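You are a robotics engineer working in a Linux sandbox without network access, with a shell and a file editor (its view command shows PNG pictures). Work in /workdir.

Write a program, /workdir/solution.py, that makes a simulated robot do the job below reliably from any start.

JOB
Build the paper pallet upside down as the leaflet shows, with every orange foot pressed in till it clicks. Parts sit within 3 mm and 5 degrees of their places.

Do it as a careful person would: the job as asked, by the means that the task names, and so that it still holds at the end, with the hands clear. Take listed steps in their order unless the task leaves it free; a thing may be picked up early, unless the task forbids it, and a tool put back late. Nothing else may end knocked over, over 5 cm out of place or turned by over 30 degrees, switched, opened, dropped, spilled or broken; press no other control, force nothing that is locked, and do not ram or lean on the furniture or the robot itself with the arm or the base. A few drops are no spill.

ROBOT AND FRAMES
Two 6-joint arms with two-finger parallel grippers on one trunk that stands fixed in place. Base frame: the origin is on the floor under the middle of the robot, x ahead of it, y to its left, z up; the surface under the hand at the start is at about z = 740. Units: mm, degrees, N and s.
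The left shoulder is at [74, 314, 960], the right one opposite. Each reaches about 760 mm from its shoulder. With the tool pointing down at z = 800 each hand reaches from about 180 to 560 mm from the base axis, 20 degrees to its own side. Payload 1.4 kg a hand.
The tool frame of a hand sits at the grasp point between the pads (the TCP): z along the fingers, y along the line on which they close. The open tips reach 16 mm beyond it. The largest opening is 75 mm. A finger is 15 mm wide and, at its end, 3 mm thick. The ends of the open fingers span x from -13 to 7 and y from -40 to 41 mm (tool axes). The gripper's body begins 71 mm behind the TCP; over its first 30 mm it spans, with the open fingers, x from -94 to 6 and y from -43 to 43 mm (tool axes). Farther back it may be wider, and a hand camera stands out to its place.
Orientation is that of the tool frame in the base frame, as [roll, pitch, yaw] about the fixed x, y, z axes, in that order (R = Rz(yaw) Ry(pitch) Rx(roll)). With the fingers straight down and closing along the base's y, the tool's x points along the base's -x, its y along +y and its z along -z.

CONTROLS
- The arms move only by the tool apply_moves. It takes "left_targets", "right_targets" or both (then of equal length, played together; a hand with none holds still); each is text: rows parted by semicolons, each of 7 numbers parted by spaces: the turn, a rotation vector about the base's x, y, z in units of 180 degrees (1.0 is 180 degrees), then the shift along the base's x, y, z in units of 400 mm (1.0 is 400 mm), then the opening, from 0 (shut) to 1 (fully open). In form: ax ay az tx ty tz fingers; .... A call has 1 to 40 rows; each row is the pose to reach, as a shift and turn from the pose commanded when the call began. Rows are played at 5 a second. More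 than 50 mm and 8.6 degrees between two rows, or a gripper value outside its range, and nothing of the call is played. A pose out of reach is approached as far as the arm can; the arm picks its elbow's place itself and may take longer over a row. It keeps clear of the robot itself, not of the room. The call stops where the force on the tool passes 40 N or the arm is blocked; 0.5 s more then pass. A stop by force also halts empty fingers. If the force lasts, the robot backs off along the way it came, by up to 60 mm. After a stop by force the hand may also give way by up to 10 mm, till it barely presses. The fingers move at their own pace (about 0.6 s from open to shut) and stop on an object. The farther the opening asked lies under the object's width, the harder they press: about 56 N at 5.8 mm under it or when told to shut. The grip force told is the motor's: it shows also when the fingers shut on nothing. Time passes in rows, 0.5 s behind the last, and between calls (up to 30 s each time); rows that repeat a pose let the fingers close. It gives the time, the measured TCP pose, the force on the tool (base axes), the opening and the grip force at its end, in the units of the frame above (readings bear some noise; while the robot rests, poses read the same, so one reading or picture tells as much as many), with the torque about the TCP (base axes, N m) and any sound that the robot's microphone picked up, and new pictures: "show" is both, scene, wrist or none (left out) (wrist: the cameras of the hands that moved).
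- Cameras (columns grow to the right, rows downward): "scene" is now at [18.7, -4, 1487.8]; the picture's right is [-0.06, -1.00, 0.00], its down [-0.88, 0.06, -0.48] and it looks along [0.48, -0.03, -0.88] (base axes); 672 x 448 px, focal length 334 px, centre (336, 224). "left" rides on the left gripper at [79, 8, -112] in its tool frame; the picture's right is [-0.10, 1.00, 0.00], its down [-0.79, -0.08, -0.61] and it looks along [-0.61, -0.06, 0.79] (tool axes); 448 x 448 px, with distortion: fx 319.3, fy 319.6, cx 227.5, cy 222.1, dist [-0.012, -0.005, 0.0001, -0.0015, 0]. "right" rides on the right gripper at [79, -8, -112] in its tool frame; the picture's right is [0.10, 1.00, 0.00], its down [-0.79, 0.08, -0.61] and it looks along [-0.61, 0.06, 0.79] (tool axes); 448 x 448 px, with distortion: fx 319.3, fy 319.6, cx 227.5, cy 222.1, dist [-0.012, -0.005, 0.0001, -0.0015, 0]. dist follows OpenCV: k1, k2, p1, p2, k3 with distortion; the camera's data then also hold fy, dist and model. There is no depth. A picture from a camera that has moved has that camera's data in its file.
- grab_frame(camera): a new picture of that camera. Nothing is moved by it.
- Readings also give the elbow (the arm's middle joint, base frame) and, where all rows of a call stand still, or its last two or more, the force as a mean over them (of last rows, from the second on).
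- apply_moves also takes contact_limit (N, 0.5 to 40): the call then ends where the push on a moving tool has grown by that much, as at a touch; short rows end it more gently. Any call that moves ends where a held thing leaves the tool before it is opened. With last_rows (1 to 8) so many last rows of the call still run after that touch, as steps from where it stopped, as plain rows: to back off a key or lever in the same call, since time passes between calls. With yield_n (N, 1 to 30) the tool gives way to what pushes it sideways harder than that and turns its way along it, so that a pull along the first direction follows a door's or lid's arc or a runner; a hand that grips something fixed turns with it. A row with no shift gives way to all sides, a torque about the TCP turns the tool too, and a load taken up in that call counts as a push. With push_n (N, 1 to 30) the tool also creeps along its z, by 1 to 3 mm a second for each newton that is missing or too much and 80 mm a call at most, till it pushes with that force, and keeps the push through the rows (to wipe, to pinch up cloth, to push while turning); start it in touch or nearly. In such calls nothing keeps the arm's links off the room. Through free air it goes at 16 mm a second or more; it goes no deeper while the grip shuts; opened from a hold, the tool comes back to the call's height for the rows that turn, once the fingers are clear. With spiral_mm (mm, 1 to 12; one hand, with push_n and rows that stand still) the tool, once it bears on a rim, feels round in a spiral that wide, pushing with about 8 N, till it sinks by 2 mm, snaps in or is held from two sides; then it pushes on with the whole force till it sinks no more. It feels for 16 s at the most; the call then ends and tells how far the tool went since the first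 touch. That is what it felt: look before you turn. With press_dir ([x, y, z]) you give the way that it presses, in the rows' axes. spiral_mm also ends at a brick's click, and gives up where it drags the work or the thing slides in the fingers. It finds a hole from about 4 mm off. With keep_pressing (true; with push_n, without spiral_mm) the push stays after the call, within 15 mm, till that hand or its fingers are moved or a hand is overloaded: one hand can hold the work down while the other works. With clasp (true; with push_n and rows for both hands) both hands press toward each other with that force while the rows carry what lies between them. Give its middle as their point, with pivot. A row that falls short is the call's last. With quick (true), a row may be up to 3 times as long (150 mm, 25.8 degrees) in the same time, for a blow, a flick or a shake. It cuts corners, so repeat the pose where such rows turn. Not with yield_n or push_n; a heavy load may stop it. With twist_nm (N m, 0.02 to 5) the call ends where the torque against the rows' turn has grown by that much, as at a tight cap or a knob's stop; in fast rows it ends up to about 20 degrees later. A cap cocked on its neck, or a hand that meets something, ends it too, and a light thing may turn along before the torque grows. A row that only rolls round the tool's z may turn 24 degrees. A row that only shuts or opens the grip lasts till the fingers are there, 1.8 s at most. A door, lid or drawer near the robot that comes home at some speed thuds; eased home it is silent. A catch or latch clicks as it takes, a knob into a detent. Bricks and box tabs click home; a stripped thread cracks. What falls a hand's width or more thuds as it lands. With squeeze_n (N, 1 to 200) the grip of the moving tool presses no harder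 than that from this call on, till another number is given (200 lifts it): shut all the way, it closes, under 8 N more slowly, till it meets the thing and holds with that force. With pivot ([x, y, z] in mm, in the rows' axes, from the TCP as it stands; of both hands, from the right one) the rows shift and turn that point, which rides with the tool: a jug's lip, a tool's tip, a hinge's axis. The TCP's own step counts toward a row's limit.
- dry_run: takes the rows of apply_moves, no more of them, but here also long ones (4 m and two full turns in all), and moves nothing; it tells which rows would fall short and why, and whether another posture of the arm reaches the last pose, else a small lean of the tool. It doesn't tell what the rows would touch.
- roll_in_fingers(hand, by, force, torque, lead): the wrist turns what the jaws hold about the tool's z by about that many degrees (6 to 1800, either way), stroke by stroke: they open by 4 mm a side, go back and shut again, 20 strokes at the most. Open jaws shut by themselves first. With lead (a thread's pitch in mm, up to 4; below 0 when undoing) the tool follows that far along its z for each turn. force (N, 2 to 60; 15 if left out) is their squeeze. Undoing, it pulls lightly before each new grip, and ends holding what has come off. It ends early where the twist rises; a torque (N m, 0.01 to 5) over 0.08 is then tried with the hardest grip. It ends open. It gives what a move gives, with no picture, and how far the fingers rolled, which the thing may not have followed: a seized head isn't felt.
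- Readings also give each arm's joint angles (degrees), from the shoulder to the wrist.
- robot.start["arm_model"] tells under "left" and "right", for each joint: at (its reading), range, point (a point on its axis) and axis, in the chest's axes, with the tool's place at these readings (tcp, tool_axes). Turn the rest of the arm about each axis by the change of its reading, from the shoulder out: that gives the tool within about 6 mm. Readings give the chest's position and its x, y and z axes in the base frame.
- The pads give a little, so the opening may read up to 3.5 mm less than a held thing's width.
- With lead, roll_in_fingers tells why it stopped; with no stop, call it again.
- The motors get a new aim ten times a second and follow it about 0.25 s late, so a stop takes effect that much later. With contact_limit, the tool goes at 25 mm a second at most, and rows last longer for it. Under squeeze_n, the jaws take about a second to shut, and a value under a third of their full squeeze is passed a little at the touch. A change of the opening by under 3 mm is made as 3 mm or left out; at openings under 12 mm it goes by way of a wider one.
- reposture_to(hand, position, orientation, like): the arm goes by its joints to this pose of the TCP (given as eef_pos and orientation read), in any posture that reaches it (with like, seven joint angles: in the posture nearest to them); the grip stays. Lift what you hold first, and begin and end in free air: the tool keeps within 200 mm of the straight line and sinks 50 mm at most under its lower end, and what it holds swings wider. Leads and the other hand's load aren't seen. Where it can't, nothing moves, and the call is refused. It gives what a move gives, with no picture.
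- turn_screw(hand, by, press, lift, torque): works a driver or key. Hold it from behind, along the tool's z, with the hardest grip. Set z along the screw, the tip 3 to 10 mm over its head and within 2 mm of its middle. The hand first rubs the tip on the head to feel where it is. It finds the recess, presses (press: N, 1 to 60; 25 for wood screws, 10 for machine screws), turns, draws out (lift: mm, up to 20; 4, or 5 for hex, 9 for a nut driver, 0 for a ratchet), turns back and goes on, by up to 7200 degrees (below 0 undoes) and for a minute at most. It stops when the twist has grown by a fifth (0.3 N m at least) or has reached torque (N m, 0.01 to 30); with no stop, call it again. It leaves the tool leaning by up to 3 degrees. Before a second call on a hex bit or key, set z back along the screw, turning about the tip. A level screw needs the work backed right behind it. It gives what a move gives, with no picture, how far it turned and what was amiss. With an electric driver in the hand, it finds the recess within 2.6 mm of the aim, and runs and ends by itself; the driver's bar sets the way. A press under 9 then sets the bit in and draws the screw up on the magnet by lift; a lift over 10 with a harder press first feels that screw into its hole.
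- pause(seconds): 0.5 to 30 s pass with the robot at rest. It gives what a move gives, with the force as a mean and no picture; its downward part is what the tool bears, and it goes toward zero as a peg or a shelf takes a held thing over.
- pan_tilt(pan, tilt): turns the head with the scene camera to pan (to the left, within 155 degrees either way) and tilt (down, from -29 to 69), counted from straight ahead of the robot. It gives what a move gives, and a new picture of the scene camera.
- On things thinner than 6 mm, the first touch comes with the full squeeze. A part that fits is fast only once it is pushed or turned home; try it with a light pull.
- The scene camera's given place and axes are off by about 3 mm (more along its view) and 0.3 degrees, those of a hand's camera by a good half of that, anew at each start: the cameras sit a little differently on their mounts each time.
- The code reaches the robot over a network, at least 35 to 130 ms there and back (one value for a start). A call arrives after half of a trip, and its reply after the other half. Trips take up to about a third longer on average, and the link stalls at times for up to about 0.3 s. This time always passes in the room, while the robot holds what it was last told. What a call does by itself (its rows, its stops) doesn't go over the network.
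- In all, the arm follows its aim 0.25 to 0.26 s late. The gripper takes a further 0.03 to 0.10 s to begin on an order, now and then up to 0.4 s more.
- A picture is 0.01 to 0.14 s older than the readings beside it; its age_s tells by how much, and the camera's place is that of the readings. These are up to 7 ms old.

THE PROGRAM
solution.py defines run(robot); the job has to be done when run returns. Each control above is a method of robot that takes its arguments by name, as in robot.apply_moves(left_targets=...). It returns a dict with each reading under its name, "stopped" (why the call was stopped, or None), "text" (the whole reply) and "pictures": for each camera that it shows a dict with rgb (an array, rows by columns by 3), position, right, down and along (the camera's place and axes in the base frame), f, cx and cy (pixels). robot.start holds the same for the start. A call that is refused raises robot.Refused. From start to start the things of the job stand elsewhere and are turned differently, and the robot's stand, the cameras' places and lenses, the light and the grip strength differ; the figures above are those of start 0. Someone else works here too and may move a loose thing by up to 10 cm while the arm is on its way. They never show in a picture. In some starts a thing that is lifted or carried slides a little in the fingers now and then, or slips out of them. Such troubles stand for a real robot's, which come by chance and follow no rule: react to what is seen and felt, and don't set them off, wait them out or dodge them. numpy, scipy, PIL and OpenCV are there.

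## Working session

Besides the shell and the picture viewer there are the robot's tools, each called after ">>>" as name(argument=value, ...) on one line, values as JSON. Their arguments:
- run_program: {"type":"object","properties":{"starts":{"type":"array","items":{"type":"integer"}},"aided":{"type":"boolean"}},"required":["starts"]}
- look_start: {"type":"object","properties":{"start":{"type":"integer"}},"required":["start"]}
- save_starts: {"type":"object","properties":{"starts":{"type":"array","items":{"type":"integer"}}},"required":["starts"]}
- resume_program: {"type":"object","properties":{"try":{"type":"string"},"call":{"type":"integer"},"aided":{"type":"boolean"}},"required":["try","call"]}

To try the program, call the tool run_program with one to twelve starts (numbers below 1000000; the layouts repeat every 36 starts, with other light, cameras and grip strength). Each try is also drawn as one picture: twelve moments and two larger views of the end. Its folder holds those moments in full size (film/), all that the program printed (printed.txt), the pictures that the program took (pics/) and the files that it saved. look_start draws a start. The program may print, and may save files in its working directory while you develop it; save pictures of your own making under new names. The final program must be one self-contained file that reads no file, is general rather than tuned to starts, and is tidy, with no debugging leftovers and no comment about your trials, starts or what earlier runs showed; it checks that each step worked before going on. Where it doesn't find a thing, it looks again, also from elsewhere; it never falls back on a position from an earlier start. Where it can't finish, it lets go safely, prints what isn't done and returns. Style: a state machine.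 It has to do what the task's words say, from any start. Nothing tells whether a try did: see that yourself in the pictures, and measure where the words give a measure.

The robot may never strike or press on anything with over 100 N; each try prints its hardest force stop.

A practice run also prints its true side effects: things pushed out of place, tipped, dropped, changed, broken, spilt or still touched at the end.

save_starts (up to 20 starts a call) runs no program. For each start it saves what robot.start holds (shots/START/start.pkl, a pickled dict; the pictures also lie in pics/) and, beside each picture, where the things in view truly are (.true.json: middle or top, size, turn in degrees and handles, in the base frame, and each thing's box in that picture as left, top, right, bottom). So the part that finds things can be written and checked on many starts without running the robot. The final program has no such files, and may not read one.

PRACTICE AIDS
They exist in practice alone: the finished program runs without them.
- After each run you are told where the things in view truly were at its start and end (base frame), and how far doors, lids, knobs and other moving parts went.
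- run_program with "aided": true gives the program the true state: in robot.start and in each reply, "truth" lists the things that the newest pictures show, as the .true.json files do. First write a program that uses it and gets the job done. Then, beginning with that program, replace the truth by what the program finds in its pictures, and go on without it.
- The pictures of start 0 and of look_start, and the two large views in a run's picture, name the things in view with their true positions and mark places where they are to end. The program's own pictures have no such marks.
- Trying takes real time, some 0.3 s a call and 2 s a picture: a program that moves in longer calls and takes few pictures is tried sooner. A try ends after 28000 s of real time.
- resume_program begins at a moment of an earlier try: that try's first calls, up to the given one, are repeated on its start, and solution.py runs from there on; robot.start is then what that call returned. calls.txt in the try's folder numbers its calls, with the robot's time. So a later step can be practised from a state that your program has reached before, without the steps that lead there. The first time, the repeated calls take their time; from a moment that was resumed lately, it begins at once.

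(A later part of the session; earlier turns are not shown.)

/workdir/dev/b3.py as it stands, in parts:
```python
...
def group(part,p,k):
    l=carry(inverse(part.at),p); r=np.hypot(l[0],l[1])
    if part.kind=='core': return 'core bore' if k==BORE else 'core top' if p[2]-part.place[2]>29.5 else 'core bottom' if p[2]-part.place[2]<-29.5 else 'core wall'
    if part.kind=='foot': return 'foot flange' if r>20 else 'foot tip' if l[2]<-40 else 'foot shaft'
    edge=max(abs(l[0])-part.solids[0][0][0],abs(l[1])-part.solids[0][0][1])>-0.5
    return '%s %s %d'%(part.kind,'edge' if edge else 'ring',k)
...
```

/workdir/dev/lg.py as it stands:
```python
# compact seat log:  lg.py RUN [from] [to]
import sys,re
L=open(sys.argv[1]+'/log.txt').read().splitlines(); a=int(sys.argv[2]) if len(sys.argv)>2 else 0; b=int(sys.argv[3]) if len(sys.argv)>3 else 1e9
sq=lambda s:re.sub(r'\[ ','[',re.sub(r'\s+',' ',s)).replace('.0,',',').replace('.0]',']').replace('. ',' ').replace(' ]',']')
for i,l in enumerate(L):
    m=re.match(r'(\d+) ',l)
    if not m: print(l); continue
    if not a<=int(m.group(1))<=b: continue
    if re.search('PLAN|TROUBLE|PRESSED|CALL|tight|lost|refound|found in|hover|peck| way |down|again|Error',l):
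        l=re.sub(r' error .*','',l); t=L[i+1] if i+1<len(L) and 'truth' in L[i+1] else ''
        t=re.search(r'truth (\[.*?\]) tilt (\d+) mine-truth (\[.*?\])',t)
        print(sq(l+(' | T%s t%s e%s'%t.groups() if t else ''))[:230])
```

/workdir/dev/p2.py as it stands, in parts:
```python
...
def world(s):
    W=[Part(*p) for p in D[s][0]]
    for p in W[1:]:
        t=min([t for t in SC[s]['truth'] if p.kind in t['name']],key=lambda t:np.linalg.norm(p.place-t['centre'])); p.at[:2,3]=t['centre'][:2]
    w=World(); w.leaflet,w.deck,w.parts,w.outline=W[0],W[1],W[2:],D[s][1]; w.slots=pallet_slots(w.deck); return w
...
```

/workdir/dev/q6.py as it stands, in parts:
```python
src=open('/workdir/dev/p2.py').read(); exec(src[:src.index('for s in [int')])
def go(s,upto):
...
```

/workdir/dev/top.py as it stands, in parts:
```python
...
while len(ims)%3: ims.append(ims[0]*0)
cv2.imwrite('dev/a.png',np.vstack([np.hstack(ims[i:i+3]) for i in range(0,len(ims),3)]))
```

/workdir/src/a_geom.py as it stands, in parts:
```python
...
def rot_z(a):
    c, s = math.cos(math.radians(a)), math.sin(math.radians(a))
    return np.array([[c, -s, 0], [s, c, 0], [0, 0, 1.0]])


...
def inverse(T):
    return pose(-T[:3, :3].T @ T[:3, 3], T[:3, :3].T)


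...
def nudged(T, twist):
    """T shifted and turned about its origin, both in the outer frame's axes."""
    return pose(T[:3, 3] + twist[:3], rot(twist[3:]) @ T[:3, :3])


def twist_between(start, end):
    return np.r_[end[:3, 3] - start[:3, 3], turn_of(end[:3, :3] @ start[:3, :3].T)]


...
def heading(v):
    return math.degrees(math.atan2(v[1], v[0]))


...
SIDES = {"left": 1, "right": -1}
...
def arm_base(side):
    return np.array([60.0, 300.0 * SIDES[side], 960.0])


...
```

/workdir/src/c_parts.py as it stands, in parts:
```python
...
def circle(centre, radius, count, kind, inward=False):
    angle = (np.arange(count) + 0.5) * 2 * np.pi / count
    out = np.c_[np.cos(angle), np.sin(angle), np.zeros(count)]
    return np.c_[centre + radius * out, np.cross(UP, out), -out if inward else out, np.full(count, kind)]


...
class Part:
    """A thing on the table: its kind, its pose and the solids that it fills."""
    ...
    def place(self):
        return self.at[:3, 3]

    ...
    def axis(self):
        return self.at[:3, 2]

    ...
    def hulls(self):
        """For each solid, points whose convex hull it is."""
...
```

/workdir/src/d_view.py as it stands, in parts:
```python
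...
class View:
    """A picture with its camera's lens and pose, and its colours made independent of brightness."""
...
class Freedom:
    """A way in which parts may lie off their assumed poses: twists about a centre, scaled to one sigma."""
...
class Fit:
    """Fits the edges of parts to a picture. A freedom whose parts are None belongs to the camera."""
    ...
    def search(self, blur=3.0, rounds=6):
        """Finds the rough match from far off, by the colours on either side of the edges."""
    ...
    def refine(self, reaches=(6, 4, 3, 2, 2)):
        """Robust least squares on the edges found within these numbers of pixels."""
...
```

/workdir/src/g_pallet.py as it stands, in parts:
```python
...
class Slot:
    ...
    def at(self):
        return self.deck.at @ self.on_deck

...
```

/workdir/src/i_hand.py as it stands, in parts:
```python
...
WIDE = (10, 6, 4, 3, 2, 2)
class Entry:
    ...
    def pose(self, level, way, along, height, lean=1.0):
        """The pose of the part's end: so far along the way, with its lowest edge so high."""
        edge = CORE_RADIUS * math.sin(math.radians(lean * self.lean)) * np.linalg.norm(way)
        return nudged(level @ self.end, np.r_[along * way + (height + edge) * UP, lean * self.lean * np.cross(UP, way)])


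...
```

View /workdir/runs/021_start18/film.png

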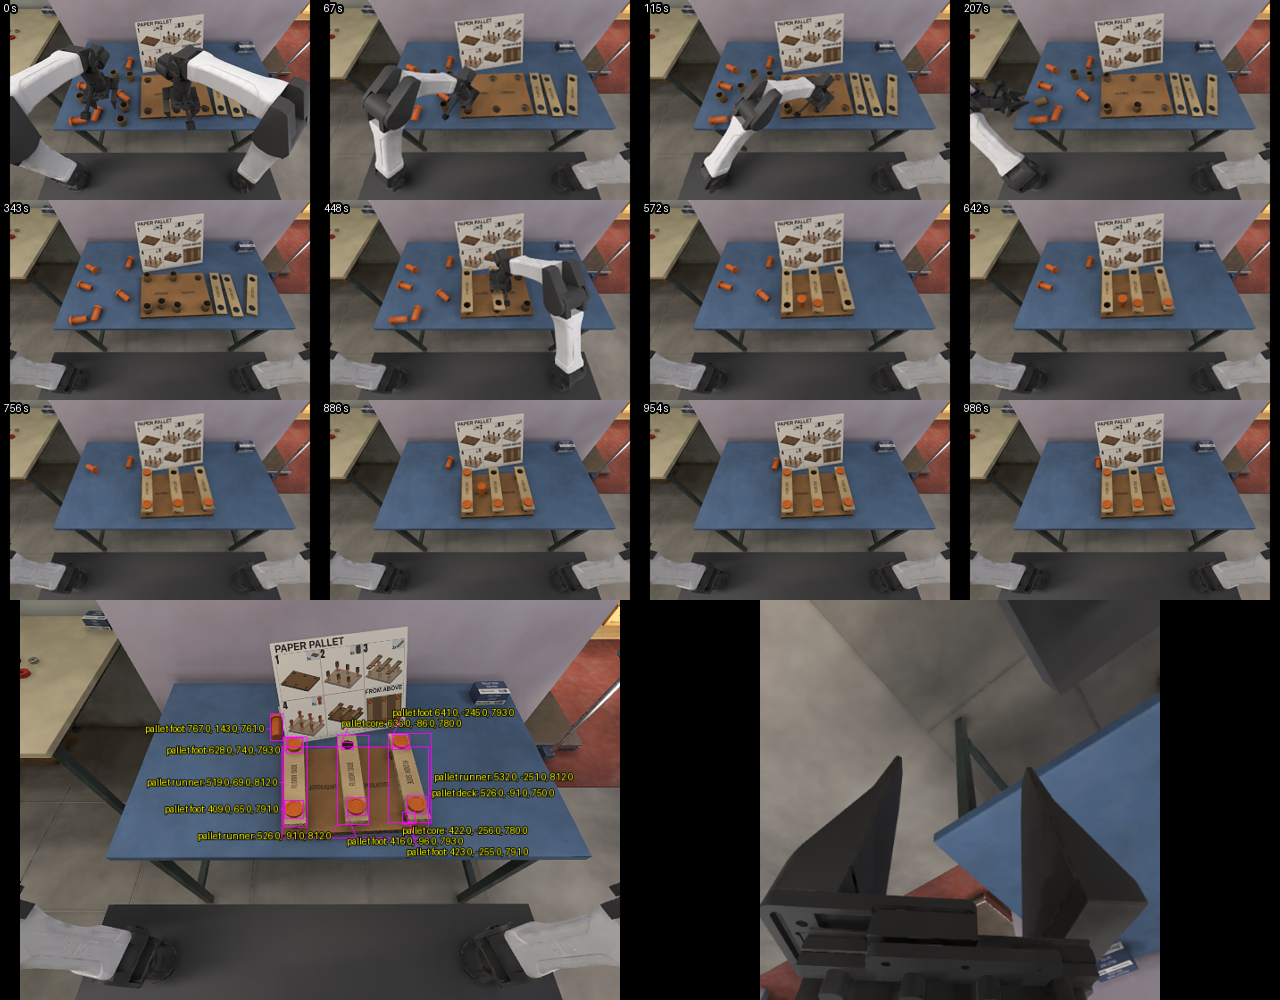

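```bash
cd /workdir && cat dev/lib.py dev/p2.py; ls shots | head -50; ls data; python - <<'E'
import json,glob
print(json.load(open(glob.glob('shots/0/pics/*scene*.true.json')[0]))[:3] if glob.glob('shots/0/pics/*scene*.true.json') else glob.glob('shots/0/*'))
E
```

```text
import glob,pickle,sys,json
for f in sorted(glob.glob('/workdir/src/*.py')): exec(compile(open(f).read(),f,'exec'))
np.set_printoptions(precision=2,suppress=True,linewidth=160)
VERB=False
def say(*a):
    if VERB: print(*a)
def note(*a): pass
exec(open('/workdir/dev/lib.py').read()); import time
D=pickle.load(open('data/worlds.pkl','rb')); SC=pickle.load(open('data/scenes.pkl','rb'))
class A:
    def __init__(s,side): s.side=side; s.calibration=Calibration(side)
arms=[A('left'),A('right')]
def world(s):
    W=[Part(*p) for p in D[s][0]]
    for p in W[1:]:
        t=min([t for t in SC[s]['truth'] if p.kind in t['name']],key=lambda t:np.linalg.norm(p.place-t['centre'])); p.at[:2,3]=t['centre'][:2]
    w=World(); w.leaflet,w.deck,w.parts,w.outline=W[0],W[1],W[2:],D[s][1]; w.slots=pallet_slots(w.deck); return w
for s in [int(a) for a in sys.argv[1:] if a.isdigit()]:
    t0=time.time(); w=world(s); P=Planner(arms,w); out=['h%.1f'%P.hardest_slot(w.deck)]
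    t=P.deck_shift()
    if t:
        d=unit(t.put[:3,3]-t.take[:3,3])*DECK_SHIFT; w.deck.at=shifted(w.deck.at,d); out.append('SHIFT%s %.1f'%(d[:2].round(),t.cost))
    for n in range(32):
        free=[x for x in w.slots if x.part is None]
        if not free: break
        free=[x for x in free if x.kind==free[0].kind]
        t=P.next_transfer(free)
        if not t: out.append('STUCK %s %s'%(free[0].kind,[(*p.place[:2].round().tolist(),round(heading(p.axis))) for p in w.loose(free[0].kind)])); break
        g=t.grasp; fetch=g not in GRASPS[t.part.kind]
        if fetch: P.fetched+=[t.part]*bool(g.width); out.append('[%d:%s%s(%d,%d)a%dl%ds%dk%d:%.1f]'%(n,t.part.kind[0],t.arm.side[0].upper(),*t.part.place[:2],g.along,g.lean,g.short,g.skew,t.cost)+'RAKE%s'%(t.goal[:2,3]-t.part.place[:2]).round()*(not g.width) if t.cost>2.3 or n<6 or not g.width else '+')
        elif t.cost>3.9 or t.part.kind!='foot' and (t.cost>1.9 or not t.slot): out.append('%s%s%d%s:%.1f'%(t.part.kind[0],t.arm.side[0].upper(),g.lean,'' if t.slot else '^',t.cost))
        t.part.at=t.slot.at if t.slot else t.goal
        if t.slot:
            t.slot.fill(t.part)
            if t.slot.kind=='foot' and not P.press(t.slot): out.append('NOPRESS')
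    print(s,'%.0fs'%(time.time()-t0),n,' '.join(out),flush=True)
0
1
10
11
12
13
14
15
16
17
18
19
2
20
21
22
23
24
25
26
27
28
29
3
30
31
32
33
34
35
4
5
6
7
8
9
scenes.pkl
worlds.pklTraceback (most recent call last):
  File "<stdin>", line 2, in <module>
KeyError: slice(None, 3, None)
```

```bash
cd /workdir && cat > dev/far.py <<'E'
exec(open('/workdir/dev/p2.py').read().split('for s in [int')[0])
import cv2
ims=[]
for s in range(36):
    w=world(s); im=np.full((230,300,3),255,np.uint8)
    px=lambda P:np.c_[150-P[:,1]*0.2,230-(P[:,0]-100)*0.25*0.8-40]
    cv2.polylines(im,[px(w.outline).astype(np.int32)],True,(200,150,100),1)
    for side in SIDES:
        c=px(arm_base(side)[None])[0].astype(int); cv2.circle(im,tuple(c.tolist()),int(690*.2),(190,190,190),1,cv2.LINE_AA)
    for t in w.things:
        col=dict(deck=(80,130,180),leaflet=(120,120,120),runner=(120,190,200),core=(20,70,20),foot=(0,100,255))[t.kind]
        for h in t.hulls():
            if t.kind=='leaflet': h=h[h[:,2]<800]
            cv2.fillConvexPoly(im,cv2.convexHull((px(h)*8).astype(np.int32)),col,cv2.LINE_AA,3)
    cv2.putText(im,str(s),(4,16),0,.55,(0,0,0),1); ims.append(im[:190])
    out=[]
    for p in w.parts:
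        b=min([arm_base(x) for x in SIDES],key=lambda b:np.linalg.norm(p.place-b)); d=(p.place-b)*[1,1,0]; r=np.linalg.norm(d)
        if r>670: out.append('%s(%d,%d)r%d%s'%(p.kind[0],*p.place[:2],r,'' if abs(p.axis[2])>.8 else ' a%d'%((heading(p.axis)-heading(d)+180)%360-180)))
    print(s,' '.join(out))
cv2.imwrite('dev/a.png',np.vstack([np.hstack(ims[i:i+6]) for i in range(0,36,6)]))
E
python dev/far.py
```

```text
0 f(764,421)r714 a-136 f(764,262)r705 a-129
1 c(816,311)r756
2 
3 f(681,558)r672 a175
4 
5 
6 
7 
8 f(721,434)r674 a155 f(731,102)r699 a15
9 
10 f(723,503)r693 a-136 c(784,305)r724
11 
12 
13 c(755,394)r701
14 f(761,372)r704 a94
15 
16 f(730,336)r670 a-1
17 
18 f(725,451)r681 a-137 f(772,206)r718 a-4
19 f(762,357)r704 a-28
20 
21 
22 
23 
24 
25 
26 
27 
28 
29 f(735,272)r675 a-149
30 c(754,343)r695
31 
32 f(686,0)r694 a-151
33 
34 f(736,411)r685 a65
35 
```

View /workdir/dev/a.png

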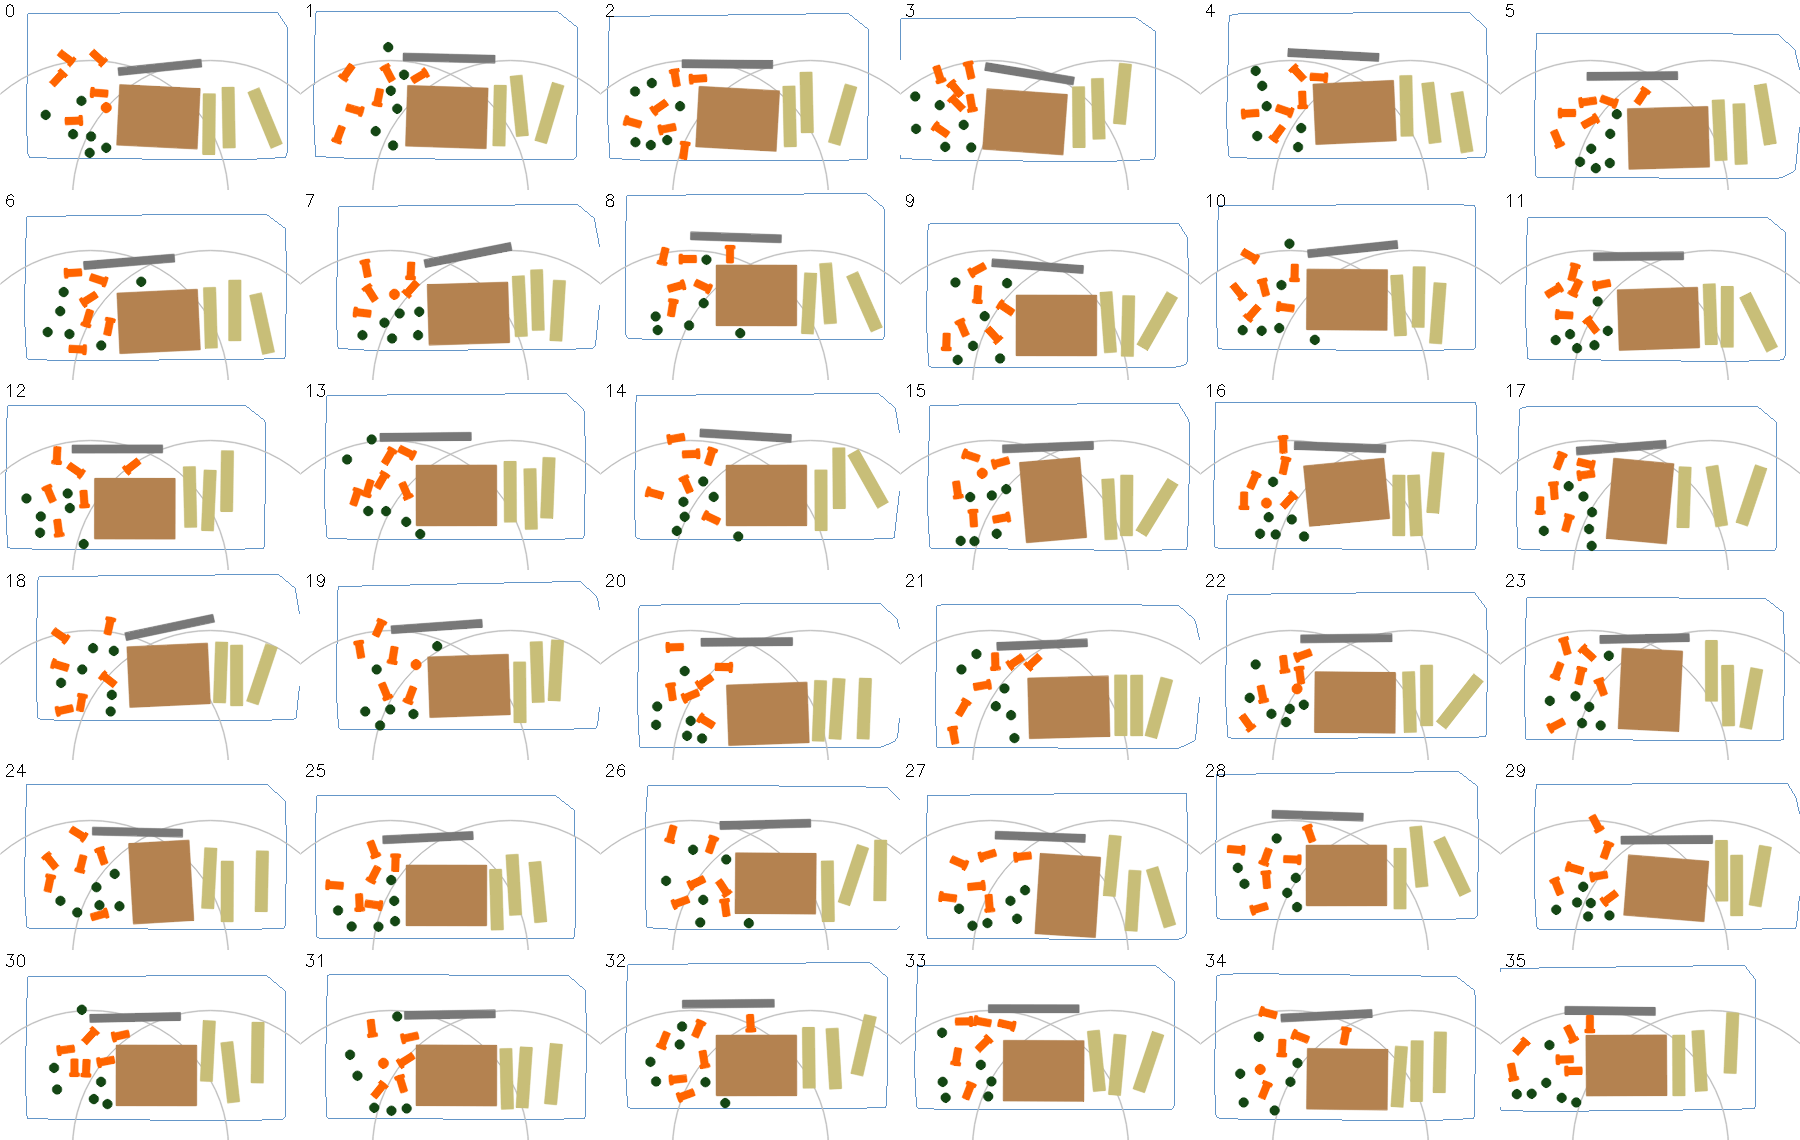

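```bash
cd /workdir && sed -n '140,156p' runs/021_start18/log.txt | cut -c1-200; python dev/ov.py runs/021_start18 93,425,498,502,504,509,511 1.0
```

```text
83    look d44/45 f63/63 f24/25 f65/65 f43/46 c81/83 c50/51 [ 0.3 -0.6 -0.4 -0.3 -0.1 -0. ]
83 == take
83    found [-1.3  1.9  0.   0.   0.  -0. ] gap 8.0
85    look d30/30 f49/52 f12/12 f26/26 f25/30 c49/53 c27/31 [-1.4 -0.3 -0.5 -0.2  0.2  0.1]
86    approach [ 0.1 -3.1 -1.3]
88    again [-2.   0.8 -2.5]
89    gripped 42.2
91       fit 0.99 [32.7] [ 0.1 -1.5 -0.7 -0.7 -1.6 -0. ]
91    look d32/33 f46/47 f78/78 f57/64 c17/18 [ 0.5 -0.7 -0.3 -0.1  0.1 -0. ]
91 == seat
93       fit 0.83 [17.4] [ 0.4 -0.4 -0.2 -0.2  0.1 -0. ]
93    look d4/50 [-2.5  0.4 -4.8  0.4  0.4 -0.2]
93 TROUBLE the deck is not where it was
93 == recover
94 == survey
96 deck 0.5875791615272874 0.9726775956284153
96    world [526.0, -91.0, 750.0] -87.0 [3.8 3.4] missing [0, 0, 0] bad []
```

View /workdir/dev/a.png

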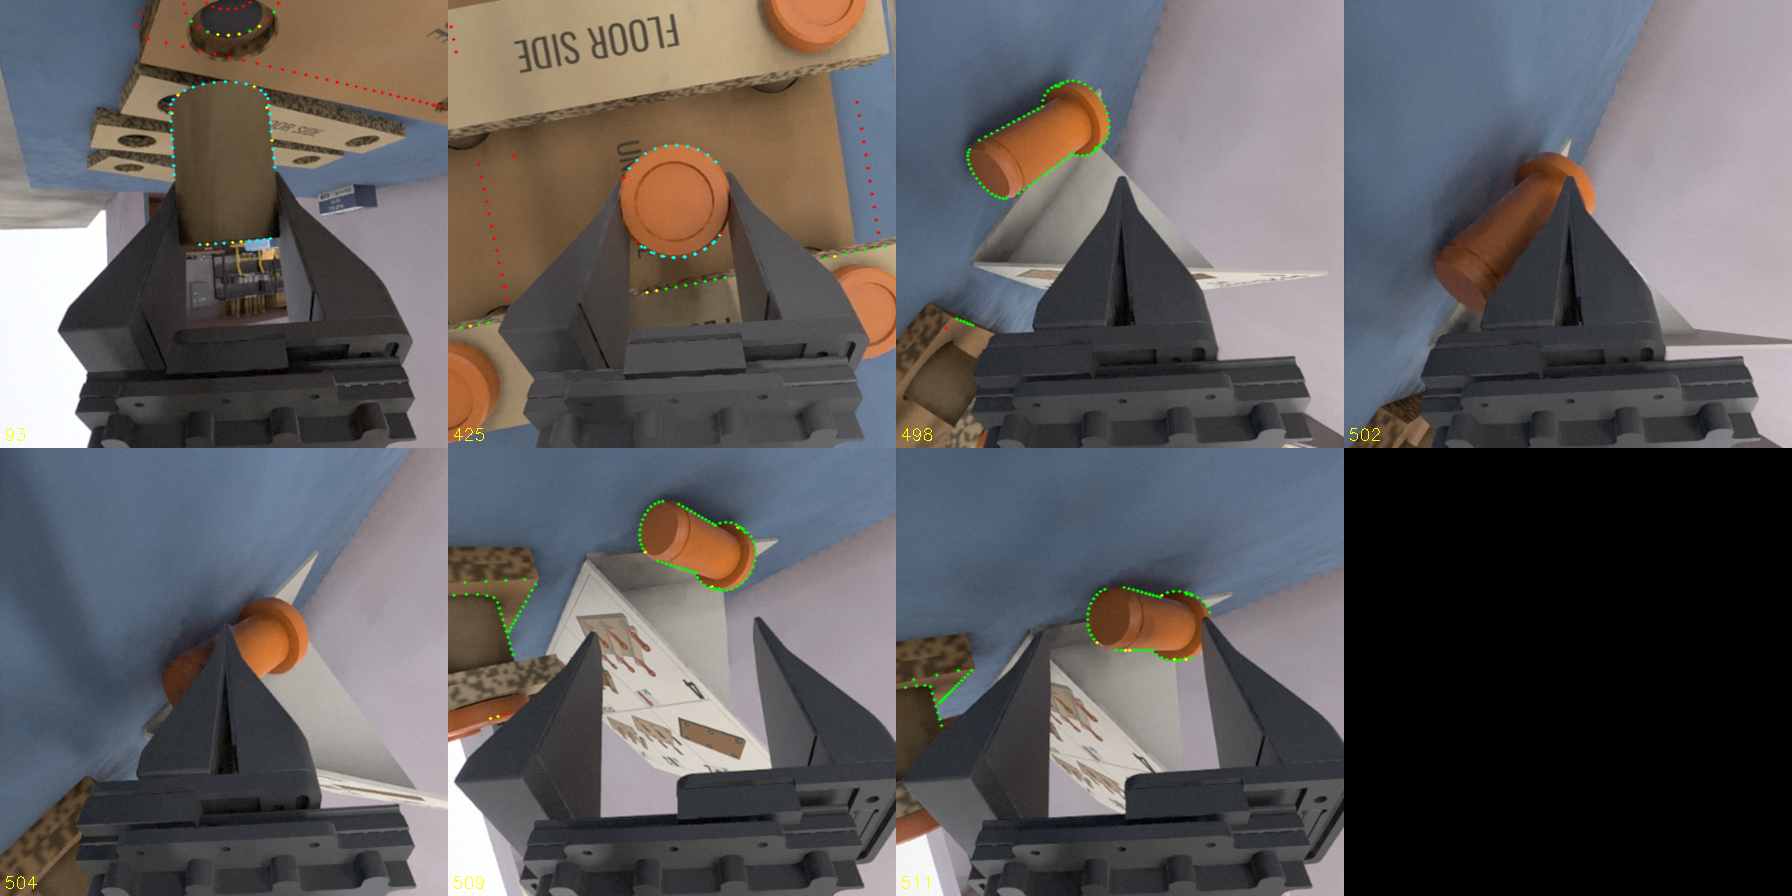

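```bash
cd /workdir && cat > dev/q12.py <<'E'
exec(open('/workdir/dev/lib.py').read())
import re
def rp(r,s): return pose(r[s+'_eef_pos'],Rotation.from_euler('xyz',r[s+'_orientation'],degrees=True).as_matrix())
for run,ns in (('runs/021_start18',(91,92,93,94,423,424,425,426)),('runs/021_start14',(418,419,420,421))):
    N,C=pickle.load(open(run+'/notes.pkl','rb'))
    for n in ns:
        name,a,r=C[n-1]
        s='left' if run.endswith('18') else 'right'
        rows=a.get(s+'_targets','')
        print(n,name,len(rows.split(';')),r.get('time'),r.get(s+'_joint angles'),r.get(s+'_eef_pos'),[k for k in r if 'age' in k])
        if n in (92,424,419):
            R=np.array([[float(v) for v in x.split()] for x in rows.split(';')]); print(np.diff(R[-8:,:6],axis=0)*[180,180,180,400,400,400])
E
python dev/q12.py; ls runs/021_start18/pics | head -5; cat runs/021_start18/pics/$(ls runs/021_start18/pics | grep json | sed -n 30p)
```

```text
91 grab_frame 1 None None None []
92 apply_moves 30 185.5 [55.9, 67.3, 0.0, 37.0, 31.1, 88.4, -1.8] [423.4, -242.9, 857.7] []
[[  0.     0.     0.     0.     0.     0.  ]
 [ -1.05  -1.19   0.     5.17  -7.51 -10.28]
 [  0.01   0.01   0.     1.77  -2.56 -14.28]
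 [ -1.24  -1.41   0.     1.18  -1.71  12.94]
 [  0.     0.     0.     0.1   -0.15 -15.02]
 [  0.     0.     0.     0.     0.     0.  ]
 [  0.     0.     0.     0.     0.     0.  ]]
93 grab_frame 1 None None None []
94 apply_moves 5 187.2 [55.9, 70.8, 0.0, 23.8, 41.6, 88.3, -1.8] [423.2, -242.3, 882.7] []
423 grab_frame 1 None None None []
424 apply_moves 27 801.2 [20.6, 62.6, 0.0, 47.3, 63.0, 55.5, 109.2] [523.0, -11.1, 870.2] []
[[  0.     0.     0.     0.     0.     0.  ]
 [ -0.25  -0.23  -0.31   6.69  -2.53 -22.44]
 [ -1.8   -1.68  -2.23   1.07  -0.4    9.57]
 [  0.     0.     0.     0.1   -0.04 -17.64]
 [  1.79   1.68   2.23  -3.52   1.33 -44.84]
 [  0.     0.     0.     0.     0.     0.  ]
 [  0.     0.     0.     0.     0.     0.  ]]
425 grab_frame 1 None None None []
426 apply_moves 5 803.0 [20.5, 62.7, 0.0, 40.4, 71.6, 55.5, 109.2] [519.7, -8.7, 898.8] []
418 grab_frame 1 None None None []
419 apply_moves 17 790.9 [-43.7, 74.2, 0.0, 28.6, 69.5, 45.3, -69.3] [511.0, -609.7, 814.3] []
[[  0.01  -4.66   6.41  39.33   8.17 -24.85]
 [ -0.05  -4.8    6.27  36.98  13.53 -25.81]
 [ -0.09  -4.96   6.11  33.89  18.66 -26.4 ]
 [  0.     0.     0.     0.     0.     0.  ]
 [  0.     0.     0.     0.     0.     0.  ]
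 [  0.     0.     0.     0.     0.     0.  ]
 [  0.     0.     0.     0.     0.     0.  ]]
420 grab_frame 1 None None None []
421 apply_moves 5 792.8 [-43.7, 71.0, 0.0, 23.8, 75.0, 45.4, -69.1] [512.4, -611.7, 864.9] []
000_left.json
000_left.png
000_right.json
000_right.png
000_scene.json
{"position": [405.0, 401.5, 895.0], "right": [0.4195, 0.9074, 0.0245], "down": [0.2351, -0.1347, 0.9626], "along": [0.8767, -0.3981, -0.2698], "f": 319.3, "cx": 227.5, "cy": 222.1, "fy": 319.6, "dist": [-0.012, -0.005, 0.0001, -0.0015, 0], "model": "radial", "age_s": 0.103}
```

```bash
cd /workdir && cat > dev/q13.py <<'E'
exec(open('/workdir/dev/lib.py').read())
def rp(r,s): return pose(r[s+'_eef_pos'],Rotation.from_euler('xyz',r[s+'_orientation'],degrees=True).as_matrix())
for run in sys.argv[1:]:
    N,C=pickle.load(open(run+'/notes.pkl','rb'))
    files=sorted([f for f in glob.glob(run+'/pics/*.json') if '/000_' not in f and 'true' not in f],key=lambda f:int(f.split('/')[-1].split('_')[0]))
    F=dict(zip([k+1 for k,c in enumerate(C) if c[0] in('grab_frame','pan_tilt')],files))
    M={'left':[], 'right':[]}
    for n,f in F.items():
        if C[n-1][0]!='grab_frame' or C[n-1][1]['camera']=='scene' or C[n-2][0]!='apply_moves': continue
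        s=C[n-1][1]['camera']; j=json.load(open(f)); cam=pose(j['position'],Rotation.from_matrix(np.array([j['right'],j['down'],j['along']]).T).as_matrix())
        M[s].append((n,rp(C[n-2][2],s),cam,j['age_s']))
    for s in M:
        ms=[inverse(t)@c for _,t,c,_ in M[s]]; ref=pose(np.median([m[:3,3] for m in ms],axis=0),Rotation.from_matrix([m[:3,:3] for m in ms]).mean().as_matrix())
        d=[twist_between(t,c@inverse(ref)) for _,t,c,_ in M[s]]
        print(run,s,len(d),'pcts',np.percentile([np.linalg.norm(x[:3]) for x in d],[50,90,97,100]),[(n,x[:3].round(1).tolist(),a) for (n,_,_,a),x in zip(M[s],d) if np.linalg.norm(x[:3])>1.2])
E
python dev/q13.py runs/021_start18 runs/021_start14 runs/021_start9
```

```text
runs/021_start18 left 115 pcts [0.68 1.32 1.57 1.8 ] [(100, [-1.0, 0.5, -0.7], 0.12), (149, [-1.0, 0.5, -1.2], 0.091), (156, [-1.4, 0.4, -0.5], 0.122), (158, [-1.0, 0.3, -0.8], 0.107), (164, [-1.6, 0.1, -0.6], 0.106), (264, [-1.2, 0.3, -0.7], 0.107), (266, [-1.1, 0.8, -0.8], 0.105), (270, [-1.4, 0.4, -0.1], 0.12), (324, [-0.6, 0.7, -0.7], 0.105), (366, [-0.9, 0.9, -0.4], 0.097), (368, [-0.7, 1.0, -0.2], 0.095), (374, [-1.1, 1.1, -0.0], 0.109), (376, [-1.2, -0.4, 0.0], 0.118), (392, [-1.2, 0.1, -0.5], 0.102), (406, [-0.8, 0.9, -0.3], 0.1), (408, [-1.0, 0.9, -0.7], 0.098), (410, [-1.1, 0.9, 0.4], 0.117), (464, [-1.1, 0.5, -0.4], 0.117), (466, [-1.2, -0.1, -0.5], 0.092), (500, [0.3, -0.4, 1.7], 0.113)]
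runs/021_start18 right 61 pcts [0.37 0.79 0.95 1.1 ] []
runs/021_start14 left 41 pcts [0.81 1.81 2.19 2.41] [(20, [1.9, -1.0, 0.5], 0.095), (22, [2.1, -1.2, 0.4], 0.074), (26, [1.1, -1.2, 0.6], 0.098), (28, [1.6, 0.6, 0.6], 0.088), (30, [1.5, 0.5, 0.8], 0.09), (32, [1.8, 0.3, 0.2], 0.105), (35, [1.3, 0.6, 0.5], 0.086), (74, [1.0, -0.6, 0.3], 0.08), (95, [0.8, -1.1, 0.1], 0.086), (112, [0.5, -1.0, -0.4], 0.075), (114, [1.6, -1.2, 0.2], 0.087), (129, [-0.2, 0.6, -1.1], 0.076), (133, [1.0, -1.2, 0.3], 0.098), (135, [1.6, -1.2, 0.3], 0.1), (139, [0.6, -1.1, 0.3], 0.1)]
runs/021_start14 right 133 pcts [0.32 0.72 1.32 2.42] [(8, [0.8, -1.1, 0.6], 0.106), (39, [0.5, -1.0, 0.8], 0.103), (41, [0.8, -1.1, -0.1], 0.095), (45, [0.2, -1.7, 0.8], 0.085), (155, [-0.2, -1.3, 0.2], 0.089), (157, [-1.5, -0.2, -1.9], 0.087)]
runs/021_start9 left 114 pcts [0.71 1.37 1.56 1.79] [(20, [-1.3, -0.3, -0.1], 0.055), (26, [-1.2, -0.3, -0.1], 0.053), (37, [-1.6, -0.1, -0.3], 0.036), (70, [-0.2, -1.3, 0.2], 0.049), (72, [-0.3, -1.2, 0.1], 0.052), (74, [-0.2, -1.2, -0.2], 0.054), (76, [-0.3, -1.4, 0.2], 0.049), (221, [-0.9, -1.5, 0.1], 0.028), (223, [-0.9, -1.1, -0.2], 0.037), (229, [-1.2, -1.3, -0.3], 0.049), (255, [-1.2, -0.4, -0.4], 0.055), (285, [-1.3, -0.4, -0.0], 0.041), (291, [-1.4, -0.1, 0.0], 0.056), (313, [-0.8, -1.3, -0.3], 0.038), (315, [-0.6, -1.3, -0.0], 0.047), (349, [-1.3, -0.3, 0.0], 0.044), (387, [-1.4, 0.1, -0.2], 0.05), (389, [-1.2, 0.0, -0.3], 0.053), (403, [-1.4, 0.4, 0.1], 0.036), (405, [-0.5, -1.2, 0.0], 0.033), (407, [-0.5, -1.3, -0.1], 0.049), (409, [-0.6, -1.4, 0.0], 0.043)]
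runs/021_start9 right 48 pcts [0.47 0.8  1.35 1.46] [(135, [-1.4, -0.3, 0.3], 0.026), (141, [-1.1, -0.7, 0.3], 0.031), (152, [-1.2, 0.5, -0.1], 0.037)]
```

```bash
cd /workdir && python dev/lg.py runs/021_start18 93 135; cat > dev/q14.py <<'E'
exec(open('/workdir/dev/lib.py').read())
run=sys.argv[1]; N,C=pickle.load(open(run+'/notes.pkl','rb'))
for n in map(int,sys.argv[2:]):
    name,a,r=C[n-1]; s='left' if 'left_targets' in a else 'right'
    print(n,name,r.get('time'),r.get(s+'_joint angles'),r.get(s+'_eef_pos'),r.get(s+'_force'),r.get(s+'_wrist_torque'))
E
python dev/q14.py runs/021_start18 424 463 92; sed -n '/^46[3-4] /p' runs/021_start18/log.txt | cut -c1-200; grep -n "^ *9[0-5][ .:]" runs/021_start18/calls.txt | cut -c1-200
```

```text
93 TROUBLE the deck is not where it was
100 down [0.9 3.5 1.6 -0.1 -0.8 0.1] 1.8
104 PLAN core left [665.5 290.2 770] -> [427.9 -252.9 780] slot a16 l-56 s0 k0 1.5
114 way [-0.8 -0.6 0] [-0 -1 0.]
116 hover 0 miss [5.8 9.3 -4.6 1.1 0.8 0.1] | T[426, -248, 793] t13 e[1.4 -1.8 0.3]
118 hover 1 miss [-0.8 -1.3 -2 1 0.9 0.1] | T[419, -258, 796] t12 e[1.8 -2.3 -0.1]
120 peck 1 [2.7 -2.7 1.5 -0.6 -1 -0] [1.5 1.5] [0.3 -1.7 -2] | T[425, -256, 781] t1 e[2.3 -3.2 0.5]
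125 PLAN core left [649.9 189.3 770] -> [639.4 -82.5 780] slot a21 l-56 s7 k0 2.6
132 again [-1.5 0.8 1.1]
424 apply_moves 801.2 [20.6, 62.6, 0.0, 47.3, 63.0, 55.5, 109.2] [523.0, -11.1, 870.2] [-7.6, 2.6, -0.6] [0.01, -0.03, -0.03]
463 apply_moves 873.2 [20.3, 64.2, 0.0, 43.5, 65.0, 55.4, 109.0] [528.5, -11.1, 873.2] [1.0, -0.8, 1.0] [0.08, 0.02, -0.03]
92 apply_moves 185.5 [55.9, 67.3, 0.0, 37.0, 31.1, 88.4, -1.8] [423.4, -242.9, 857.7] [-5.4, 7.9, -0.1] [0.0, 0.04, -0.09]
464       fit 0.87 [23.] [-0.6  0.9 -0.8  0.2  0.  -0. ]
464    look d27/27 f21/25 f3/3 r98/101 r17/18 [ 0.1 -0.5 -1.4  0.1  0.1  0. ]
90:90 178.7 s apply_moves
91:91 178.8 s grab_frame
92:92 185.5 s apply_moves
93:93 185.5 s grab_frame
94:94 187.2 s apply_moves
95:95 195.5 s apply_moves
```

```bash
cd /workdir && cat dev/rv.py; cat > dev/q15.py <<'E'
exec(open('/workdir/dev/lib.py').read())
from PIL import Image
def rp(r,s): return pose(r[s+'_eef_pos'],Rotation.from_euler('xyz',r[s+'_orientation'],degrees=True).as_matrix())
for run,n,s in (('runs/021_start18',93,'left'),('runs/021_start18',425,'left'),('runs/021_start14',420,'right')):
    N,C=pickle.load(open(run+'/notes.pkl','rb'))
    files=sorted([f for f in glob.glob(run+'/pics/*.json') if '/000_' not in f and 'true' not in f],key=lambda f:int(f.split('/')[-1].split('_')[0]))
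    F=dict(zip([k+1 for k,c in enumerate(C) if c[0] in('grab_frame','pan_tilt')],files))
    j=json.load(open(F[n])); j['rgb']=np.array(Image.open(F[n][:-5]+'.png').convert('RGB'))
    nt=[x for x in N if x['n']==n and x['tag']=='look'][-1]
    best=None
    for k in range(8):
        v=View(j); v.camera=nt['camera']; v.free=np.unpackbits(nt['free']).reshape(448,448)
        parts=[Part(k,a) for k,a in nt['parts']]
        if run.endswith('14'): parts=parts[:1]+[Part('runner',pose(t['centre'],rot_z(t['yaw']))) for t in C[n-1][2]['truth'] if 'runner' in t['name']]
        tcp=np.array(C[n-2][2][s+'_eef_pos'])
        v.camera=nudged(v.camera,np.random.normal(size=6)*[8,8,8,1,1,1]*(k>0))
        f=Fit(v,parts,[Freedom(None,tcp,np.diag([15,15,15,3,3,3]))]).search(5).refine(WIDE)
        if best is None or f.matched.sum()>best[0]: best=(f.matched.sum(),f.shown.sum(),v.camera)
    M=best[2]@inverse(nt['camera']); T=pose(tcp)
    print(n,j['age_s'],best[:2],twist_between(T,M@T))
E
python dev/q15.py
```

```text
exec(open('/workdir/dev/lib.py').read())
def note(*a): pass
class Run:
    def __init__(s,d):
        s.d=d; s.N,s.C=pickle.load(open(d+'/notes.pkl','rb'))
        files=sorted([f for f in glob.glob(d+'/pics/*.png') if '/000_' not in f],key=lambda f:int(f.split('/')[-1].split('_')[0]))
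        s.F=dict(zip([k+1 for k,c in enumerate(s.C) if c[0] in('grab_frame','pan_tilt')],files))
    def pic(s,n):
        p=json.load(open(s.F[n][:-3]+'json')); p['rgb']=cv2.imread(s.F[n])[:,:,::-1]; return p
    def get(s,note):
        v=View(s.pic(note['n'])); v.camera=note['camera'].copy(); v.free=np.unpackbits(note['free'])[:v.free.size].reshape(v.free.shape).copy()
        return v,[Part(k,a.copy()) for k,a in note['parts']]
    def note(s,n,tag): return [x for x in s.N if x['n']==n and x['tag']==tag][-1]
def draw(v,fit,sc=2.0):
    im=np.clip(255*(v.rgb[:,:,::-1]/255)**.75,0,255).astype(np.uint8); im=cv2.resize(im,None,fx=sc,fy=sc,interpolation=cv2.INTER_CUBIC).copy()
    if hasattr(fit,'debug'):
        for p,fo,o in zip(v.pixels(fit.debug[0]),fit.debug[4],fit.debug[5]):
            cv2.circle(im,tuple(np.round(((p+.5)*sc-.5)*8).astype(int).tolist()),8,(0,0,255) if not fo else (0,255,255) if abs(o)>1 else (0,255,0),-1,cv2.LINE_AA,3)
    return im
def sheet(ims,n=None):
    n=n or min(len(ims),int(1800/ims[0].shape[1])); ims=list(ims)
    while len(ims)%n: ims.append(ims[0]*0)
    cv2.imwrite('/workdir/dev/a.png',np.vstack([np.hstack(ims[i:i+n]) for i in range(0,len(ims),n)]))
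93 0.111 (np.float64(58.0), np.float64(65.0)) [-3.65  7.47 -8.04  1.17  0.88 -0.55]
425 0.104 (np.float64(40.8), np.float64(156.40000000000003)) [ 16.3  -18.1   45.11   3.74   2.9   -0.33]
420 0.079 (np.float64(19.0), np.float64(161.0)) [-23.13 -26.31 -10.33   0.61 -11.29  -0.3 ]
```

```bash
cd /workdir && sed -n '/^11[2-6] /p' runs/021_start18/log.txt | cut -c1-200; python dev/q14.py runs/021_start18 113 422 461; python dev/ov.py runs/021_start18 93,114,425,464 1.0
```

```text
112       fit 1.0 [40.] [-0.4 -0.   0.2  0.1 -0.6  0. ]
112    look f10/10 f60/60 c11/11 [-0.1 -0.3 -0.3 -0.   0.1 -0. ]
112 == seat
114       fit 0.82 [16.5] [-0.3 -1.3  0.4 -1.2 -0.5 -0. ]
114    look d32/41 r145/145 r118/118 [-1.3  1.5 -3.2  0.4  0.2 -0.1]
114    way [-0.8 -0.6  0. ] [-0. -1.  0.]
116       fit 0.88 [17.2] [ 0.2 -0.2 -0.   0.1  0.3  0.1]
116    look d44/47 r122/122 r103/108 [ 2.6  1.9 -0.2  0.  -0.   0.3]
116    hover 0 miss [ 5.8  9.3 -4.6  1.1  0.8  0.1] error [ 2.8  7.8 -5.1  0.9  0.5  0.7] [-1.5  4.1  1.7]
116       truth [426.0, -248.0, 793.0] tilt 13 mine-truth [ 1.4 -1.8  0.3] my tilt 12.1 deck [526.0, -91.0] -87.0
113 apply_moves 230.6 [55.8, 61.3, 0.0, 57.6, 8.5, 88.0, -1.7] [427.1, -247.3, 839.6] [-0.7, 0.0, 1.7] [0.03, 0.09, 0.07]
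422 apply_moves 795.0 [-13.2, 57.4, 0.0, 63.9, 16.0, 104.4, 11.7] [649.0, 471.3, 823.5] [-0.8, -0.9, -2.8] [0.0, -0.05, -0.01]
461 apply_moves 867.1 [-0.6, 6.6, 0.0, 148.9, -20.5, 87.9, -3.0] [405.3, 299.5, 822.9] [-0.8, -0.2, -3.3] [0.0, -0.05, 0.01]
```

View /workdir/dev/a.png

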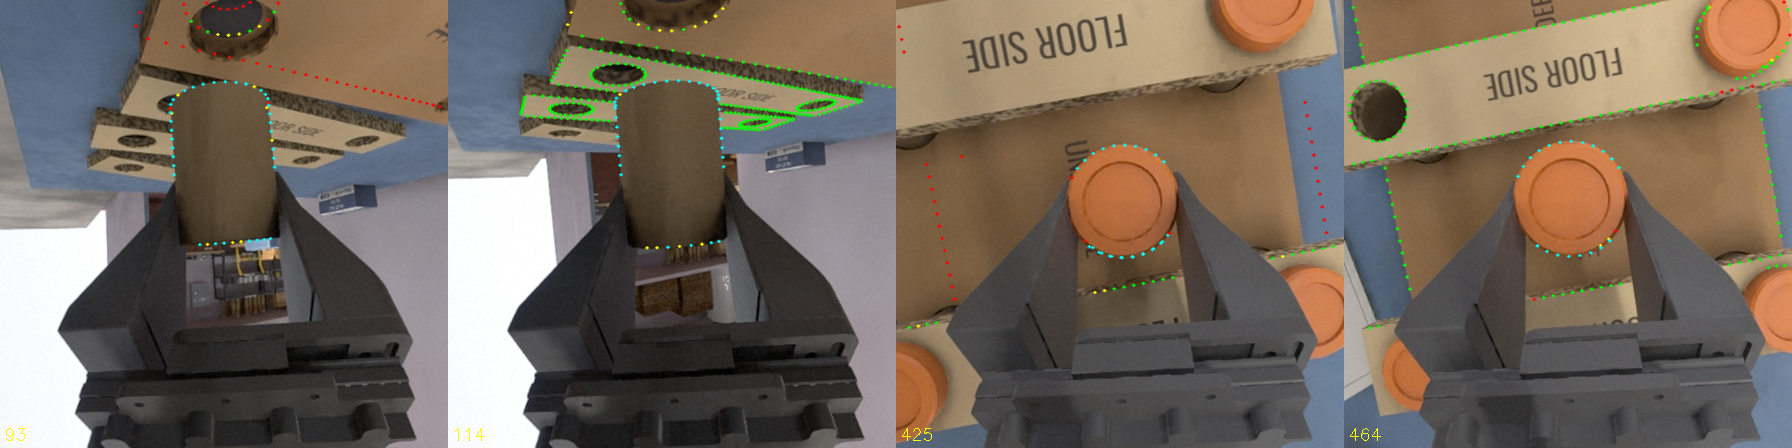

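```bash
cd /workdir && cat > dev/q16.py <<'E'
import sys,re,pickle,numpy as np
np.set_printoptions(precision=1,suppress=True,linewidth=200)
A=[]
for d in sys.argv[1:]:
    N,C=pickle.load(open(d+'/notes.pkl','rb'))
    for l in open(d+'/log.txt'):
        m=re.match(r'(\d+) +look (.*?) ?\[(.*?)\]',l)
        if m:
            n=int(m.group(1)); t=np.array(m.group(3).split(),float); ms=np.array(re.findall(r'(\d+)/(\d+)',m.group(2)),float).reshape(-1,2)
            if n<22: continue
            s=C[n-1][1]['camera']; r=C[n-2][2]; A.append(np.linalg.norm(t[:3]))
            if np.linalg.norm(t[:3])>6.5 or ms[:,1].sum()>20 and ms[:,0].sum()<.6*ms[:,1].sum(): print(d[-8:],n,s[0],m.group(2),t,r.get(s+'_joint angles'),r.get(s+'_force'),len(C[n-2][1].get(s+'_targets','').split(';')))
print(len(A),np.percentile(A,[50,90,99]))
E
python dev/q16.py runs/021_* runs/020_*
```

```text
1_start0 133 r f58/71 c91/96 [-2.2 -2.9 -7.5 -0.6 -0.   0.4] [70.4, 47.4, 0.0, 76.5, 8.0, 90.6, -2.8] [-1.8, -5.9, 1.8] 40
1_start1 485 r d1/1 r11/20 c0/0 [-0.3  0.5  0.2  0.   0.   0.1] [24.1, 26.4, 0.0, 106.8, 27.3, 96.2, 26.1] [2.7, 1.6, -0.3] 16
_start18 93 l d4/50 [-2.5  0.4 -4.8  0.4  0.4 -0.2] [55.9, 67.3, 0.0, 37.0, 31.1, 88.4, -1.8] [-5.4, 7.9, -0.1] 30
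_start18 425 l d0/26 r16/20 c0/0 [ 0.3  2.3 -0.7  0.1  0.1  0.1] [20.6, 62.6, 0.0, 47.3, 63.0, 55.5, 109.2] [-7.6, 2.6, -0.6] 27
_start18 482 r d14/14 r40/40 r7/12 c1/1 [-5.3 -4.3 -6.3 -0.3  1.4 -0.3] [3.9, 59.2, 0.0, 26.8, 61.4, 88.1, 1.7] [-6.9, -0.1, -1.6] 14
1_start2 189 r r122/124 r75/75 [ 7.8  1.8  2.3  1.  -0.1  0.3] [-22.6, 22.3, 0.0, 107.7, 28.9, 86.7, -3.8] [-0.2, -0.5, 1.3] 16
1_start9 135 r f16/16 c43/45 c20/20 [ 1.  -5.4 -6.  -0.8  0.4  0. ] [59.3, 54.6, 0.0, 61.5, 43.2, 35.7, -66.6] [-4.2, -5.0, -0.8] 36
0_start0 125 r f60/71 c90/96 [-2.1 -3.  -7.1 -0.6 -0.   0.3] [70.3, 47.4, 0.0, 76.2, 8.9, 90.4, -2.9] [-1.9, -7.0, -0.5] 40
_start15 139 r f36/39 c61/64 [ -1.6  -5.8 -10.4  -1.2  -0.1   0.2] [73.3, 58.1, 0.0, 64.1, 0.5, 78.1, -5.0] [-1.0, -5.0, 1.1] 4
2075 [0.7 2.1 3.7]
```

```bash
cd /workdir && cat > dev/q17.py <<'E'
import sys,re,numpy as np
R=[]
for d in sys.argv[1:]:
    F=[]
    for l in open(d+'/log.txt'):
        m=re.match(r'\d+ +force (\d+) \[(.*?)\]',l)
        if m: F.append((int(m.group(1)),float(m.group(2).split()[2])))
        m=re.match(r'(\d+) PRESSED \[(.*?)\] (\w+)',l)
        if m:
            p=np.array(m.group(2).split(),float); r=min(np.hypot(p[0]-60,p[1]-s*300) for s in (1,-1)); R.append((round(r),m.group(3)[0],F[-1] if F else None,d[-7:].strip('_'),int(m.group(1)))); F=[]
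print(*[r for r in sorted(R) if r[0]>540 or r[1]=='F'],sep='\n')
E
python dev/q17.py runs/021_* runs/020_* runs/019_*; cat > dev/q18.py <<'E'
exec(open('/workdir/dev/p2.py').read().split('for s in [int')[0])
print([(s,round(max(min(np.linalg.norm((x.at[:3,3]-arm_base(a))[:2]) for a in SIDES) for x in world(s).slots))) for s in range(36)])
E
python dev/q18.py
```

```text
(545, 'T', (16, 21.9), 'start1', 752)
(549, 'T', (16, 22.2), 'start4', 498)
(559, 'T', (12, 17.4), 'start2', 486)
(582, 'T', (20, 24.5), 'start15', 597)
(590, 'T', (12, 16.3), 'start8', 722)
(597, 'T', (12, 18.0), 'start1', 768)
(609, 'T', (16, 20.3), 'start8', 688)
(642, 'F', None, 'start8', 705)
(642, 'F', None, 'start8', 729)
(642, 'F', None, 'start8', 738)
[(0, 577), (1, 591), (2, 563), (3, 547), (4, 610), (5, 467), (6, 517), (7, 530), (8, 635), (9, 503), (10, 622), (11, 528), (12, 510), (13, 590), (14, 569), (15, 627), (16, 604), (17, 606), (18, 614), (19, 566), (20, 440), (21, 471), (22, 519), (23, 625), (24, 599), (25, 509), (26, 555), (27, 561), (28, 595), (29, 526), (30, 546), (31, 546), (32, 590), (33, 565), (34, 538), (35, 587)]
```

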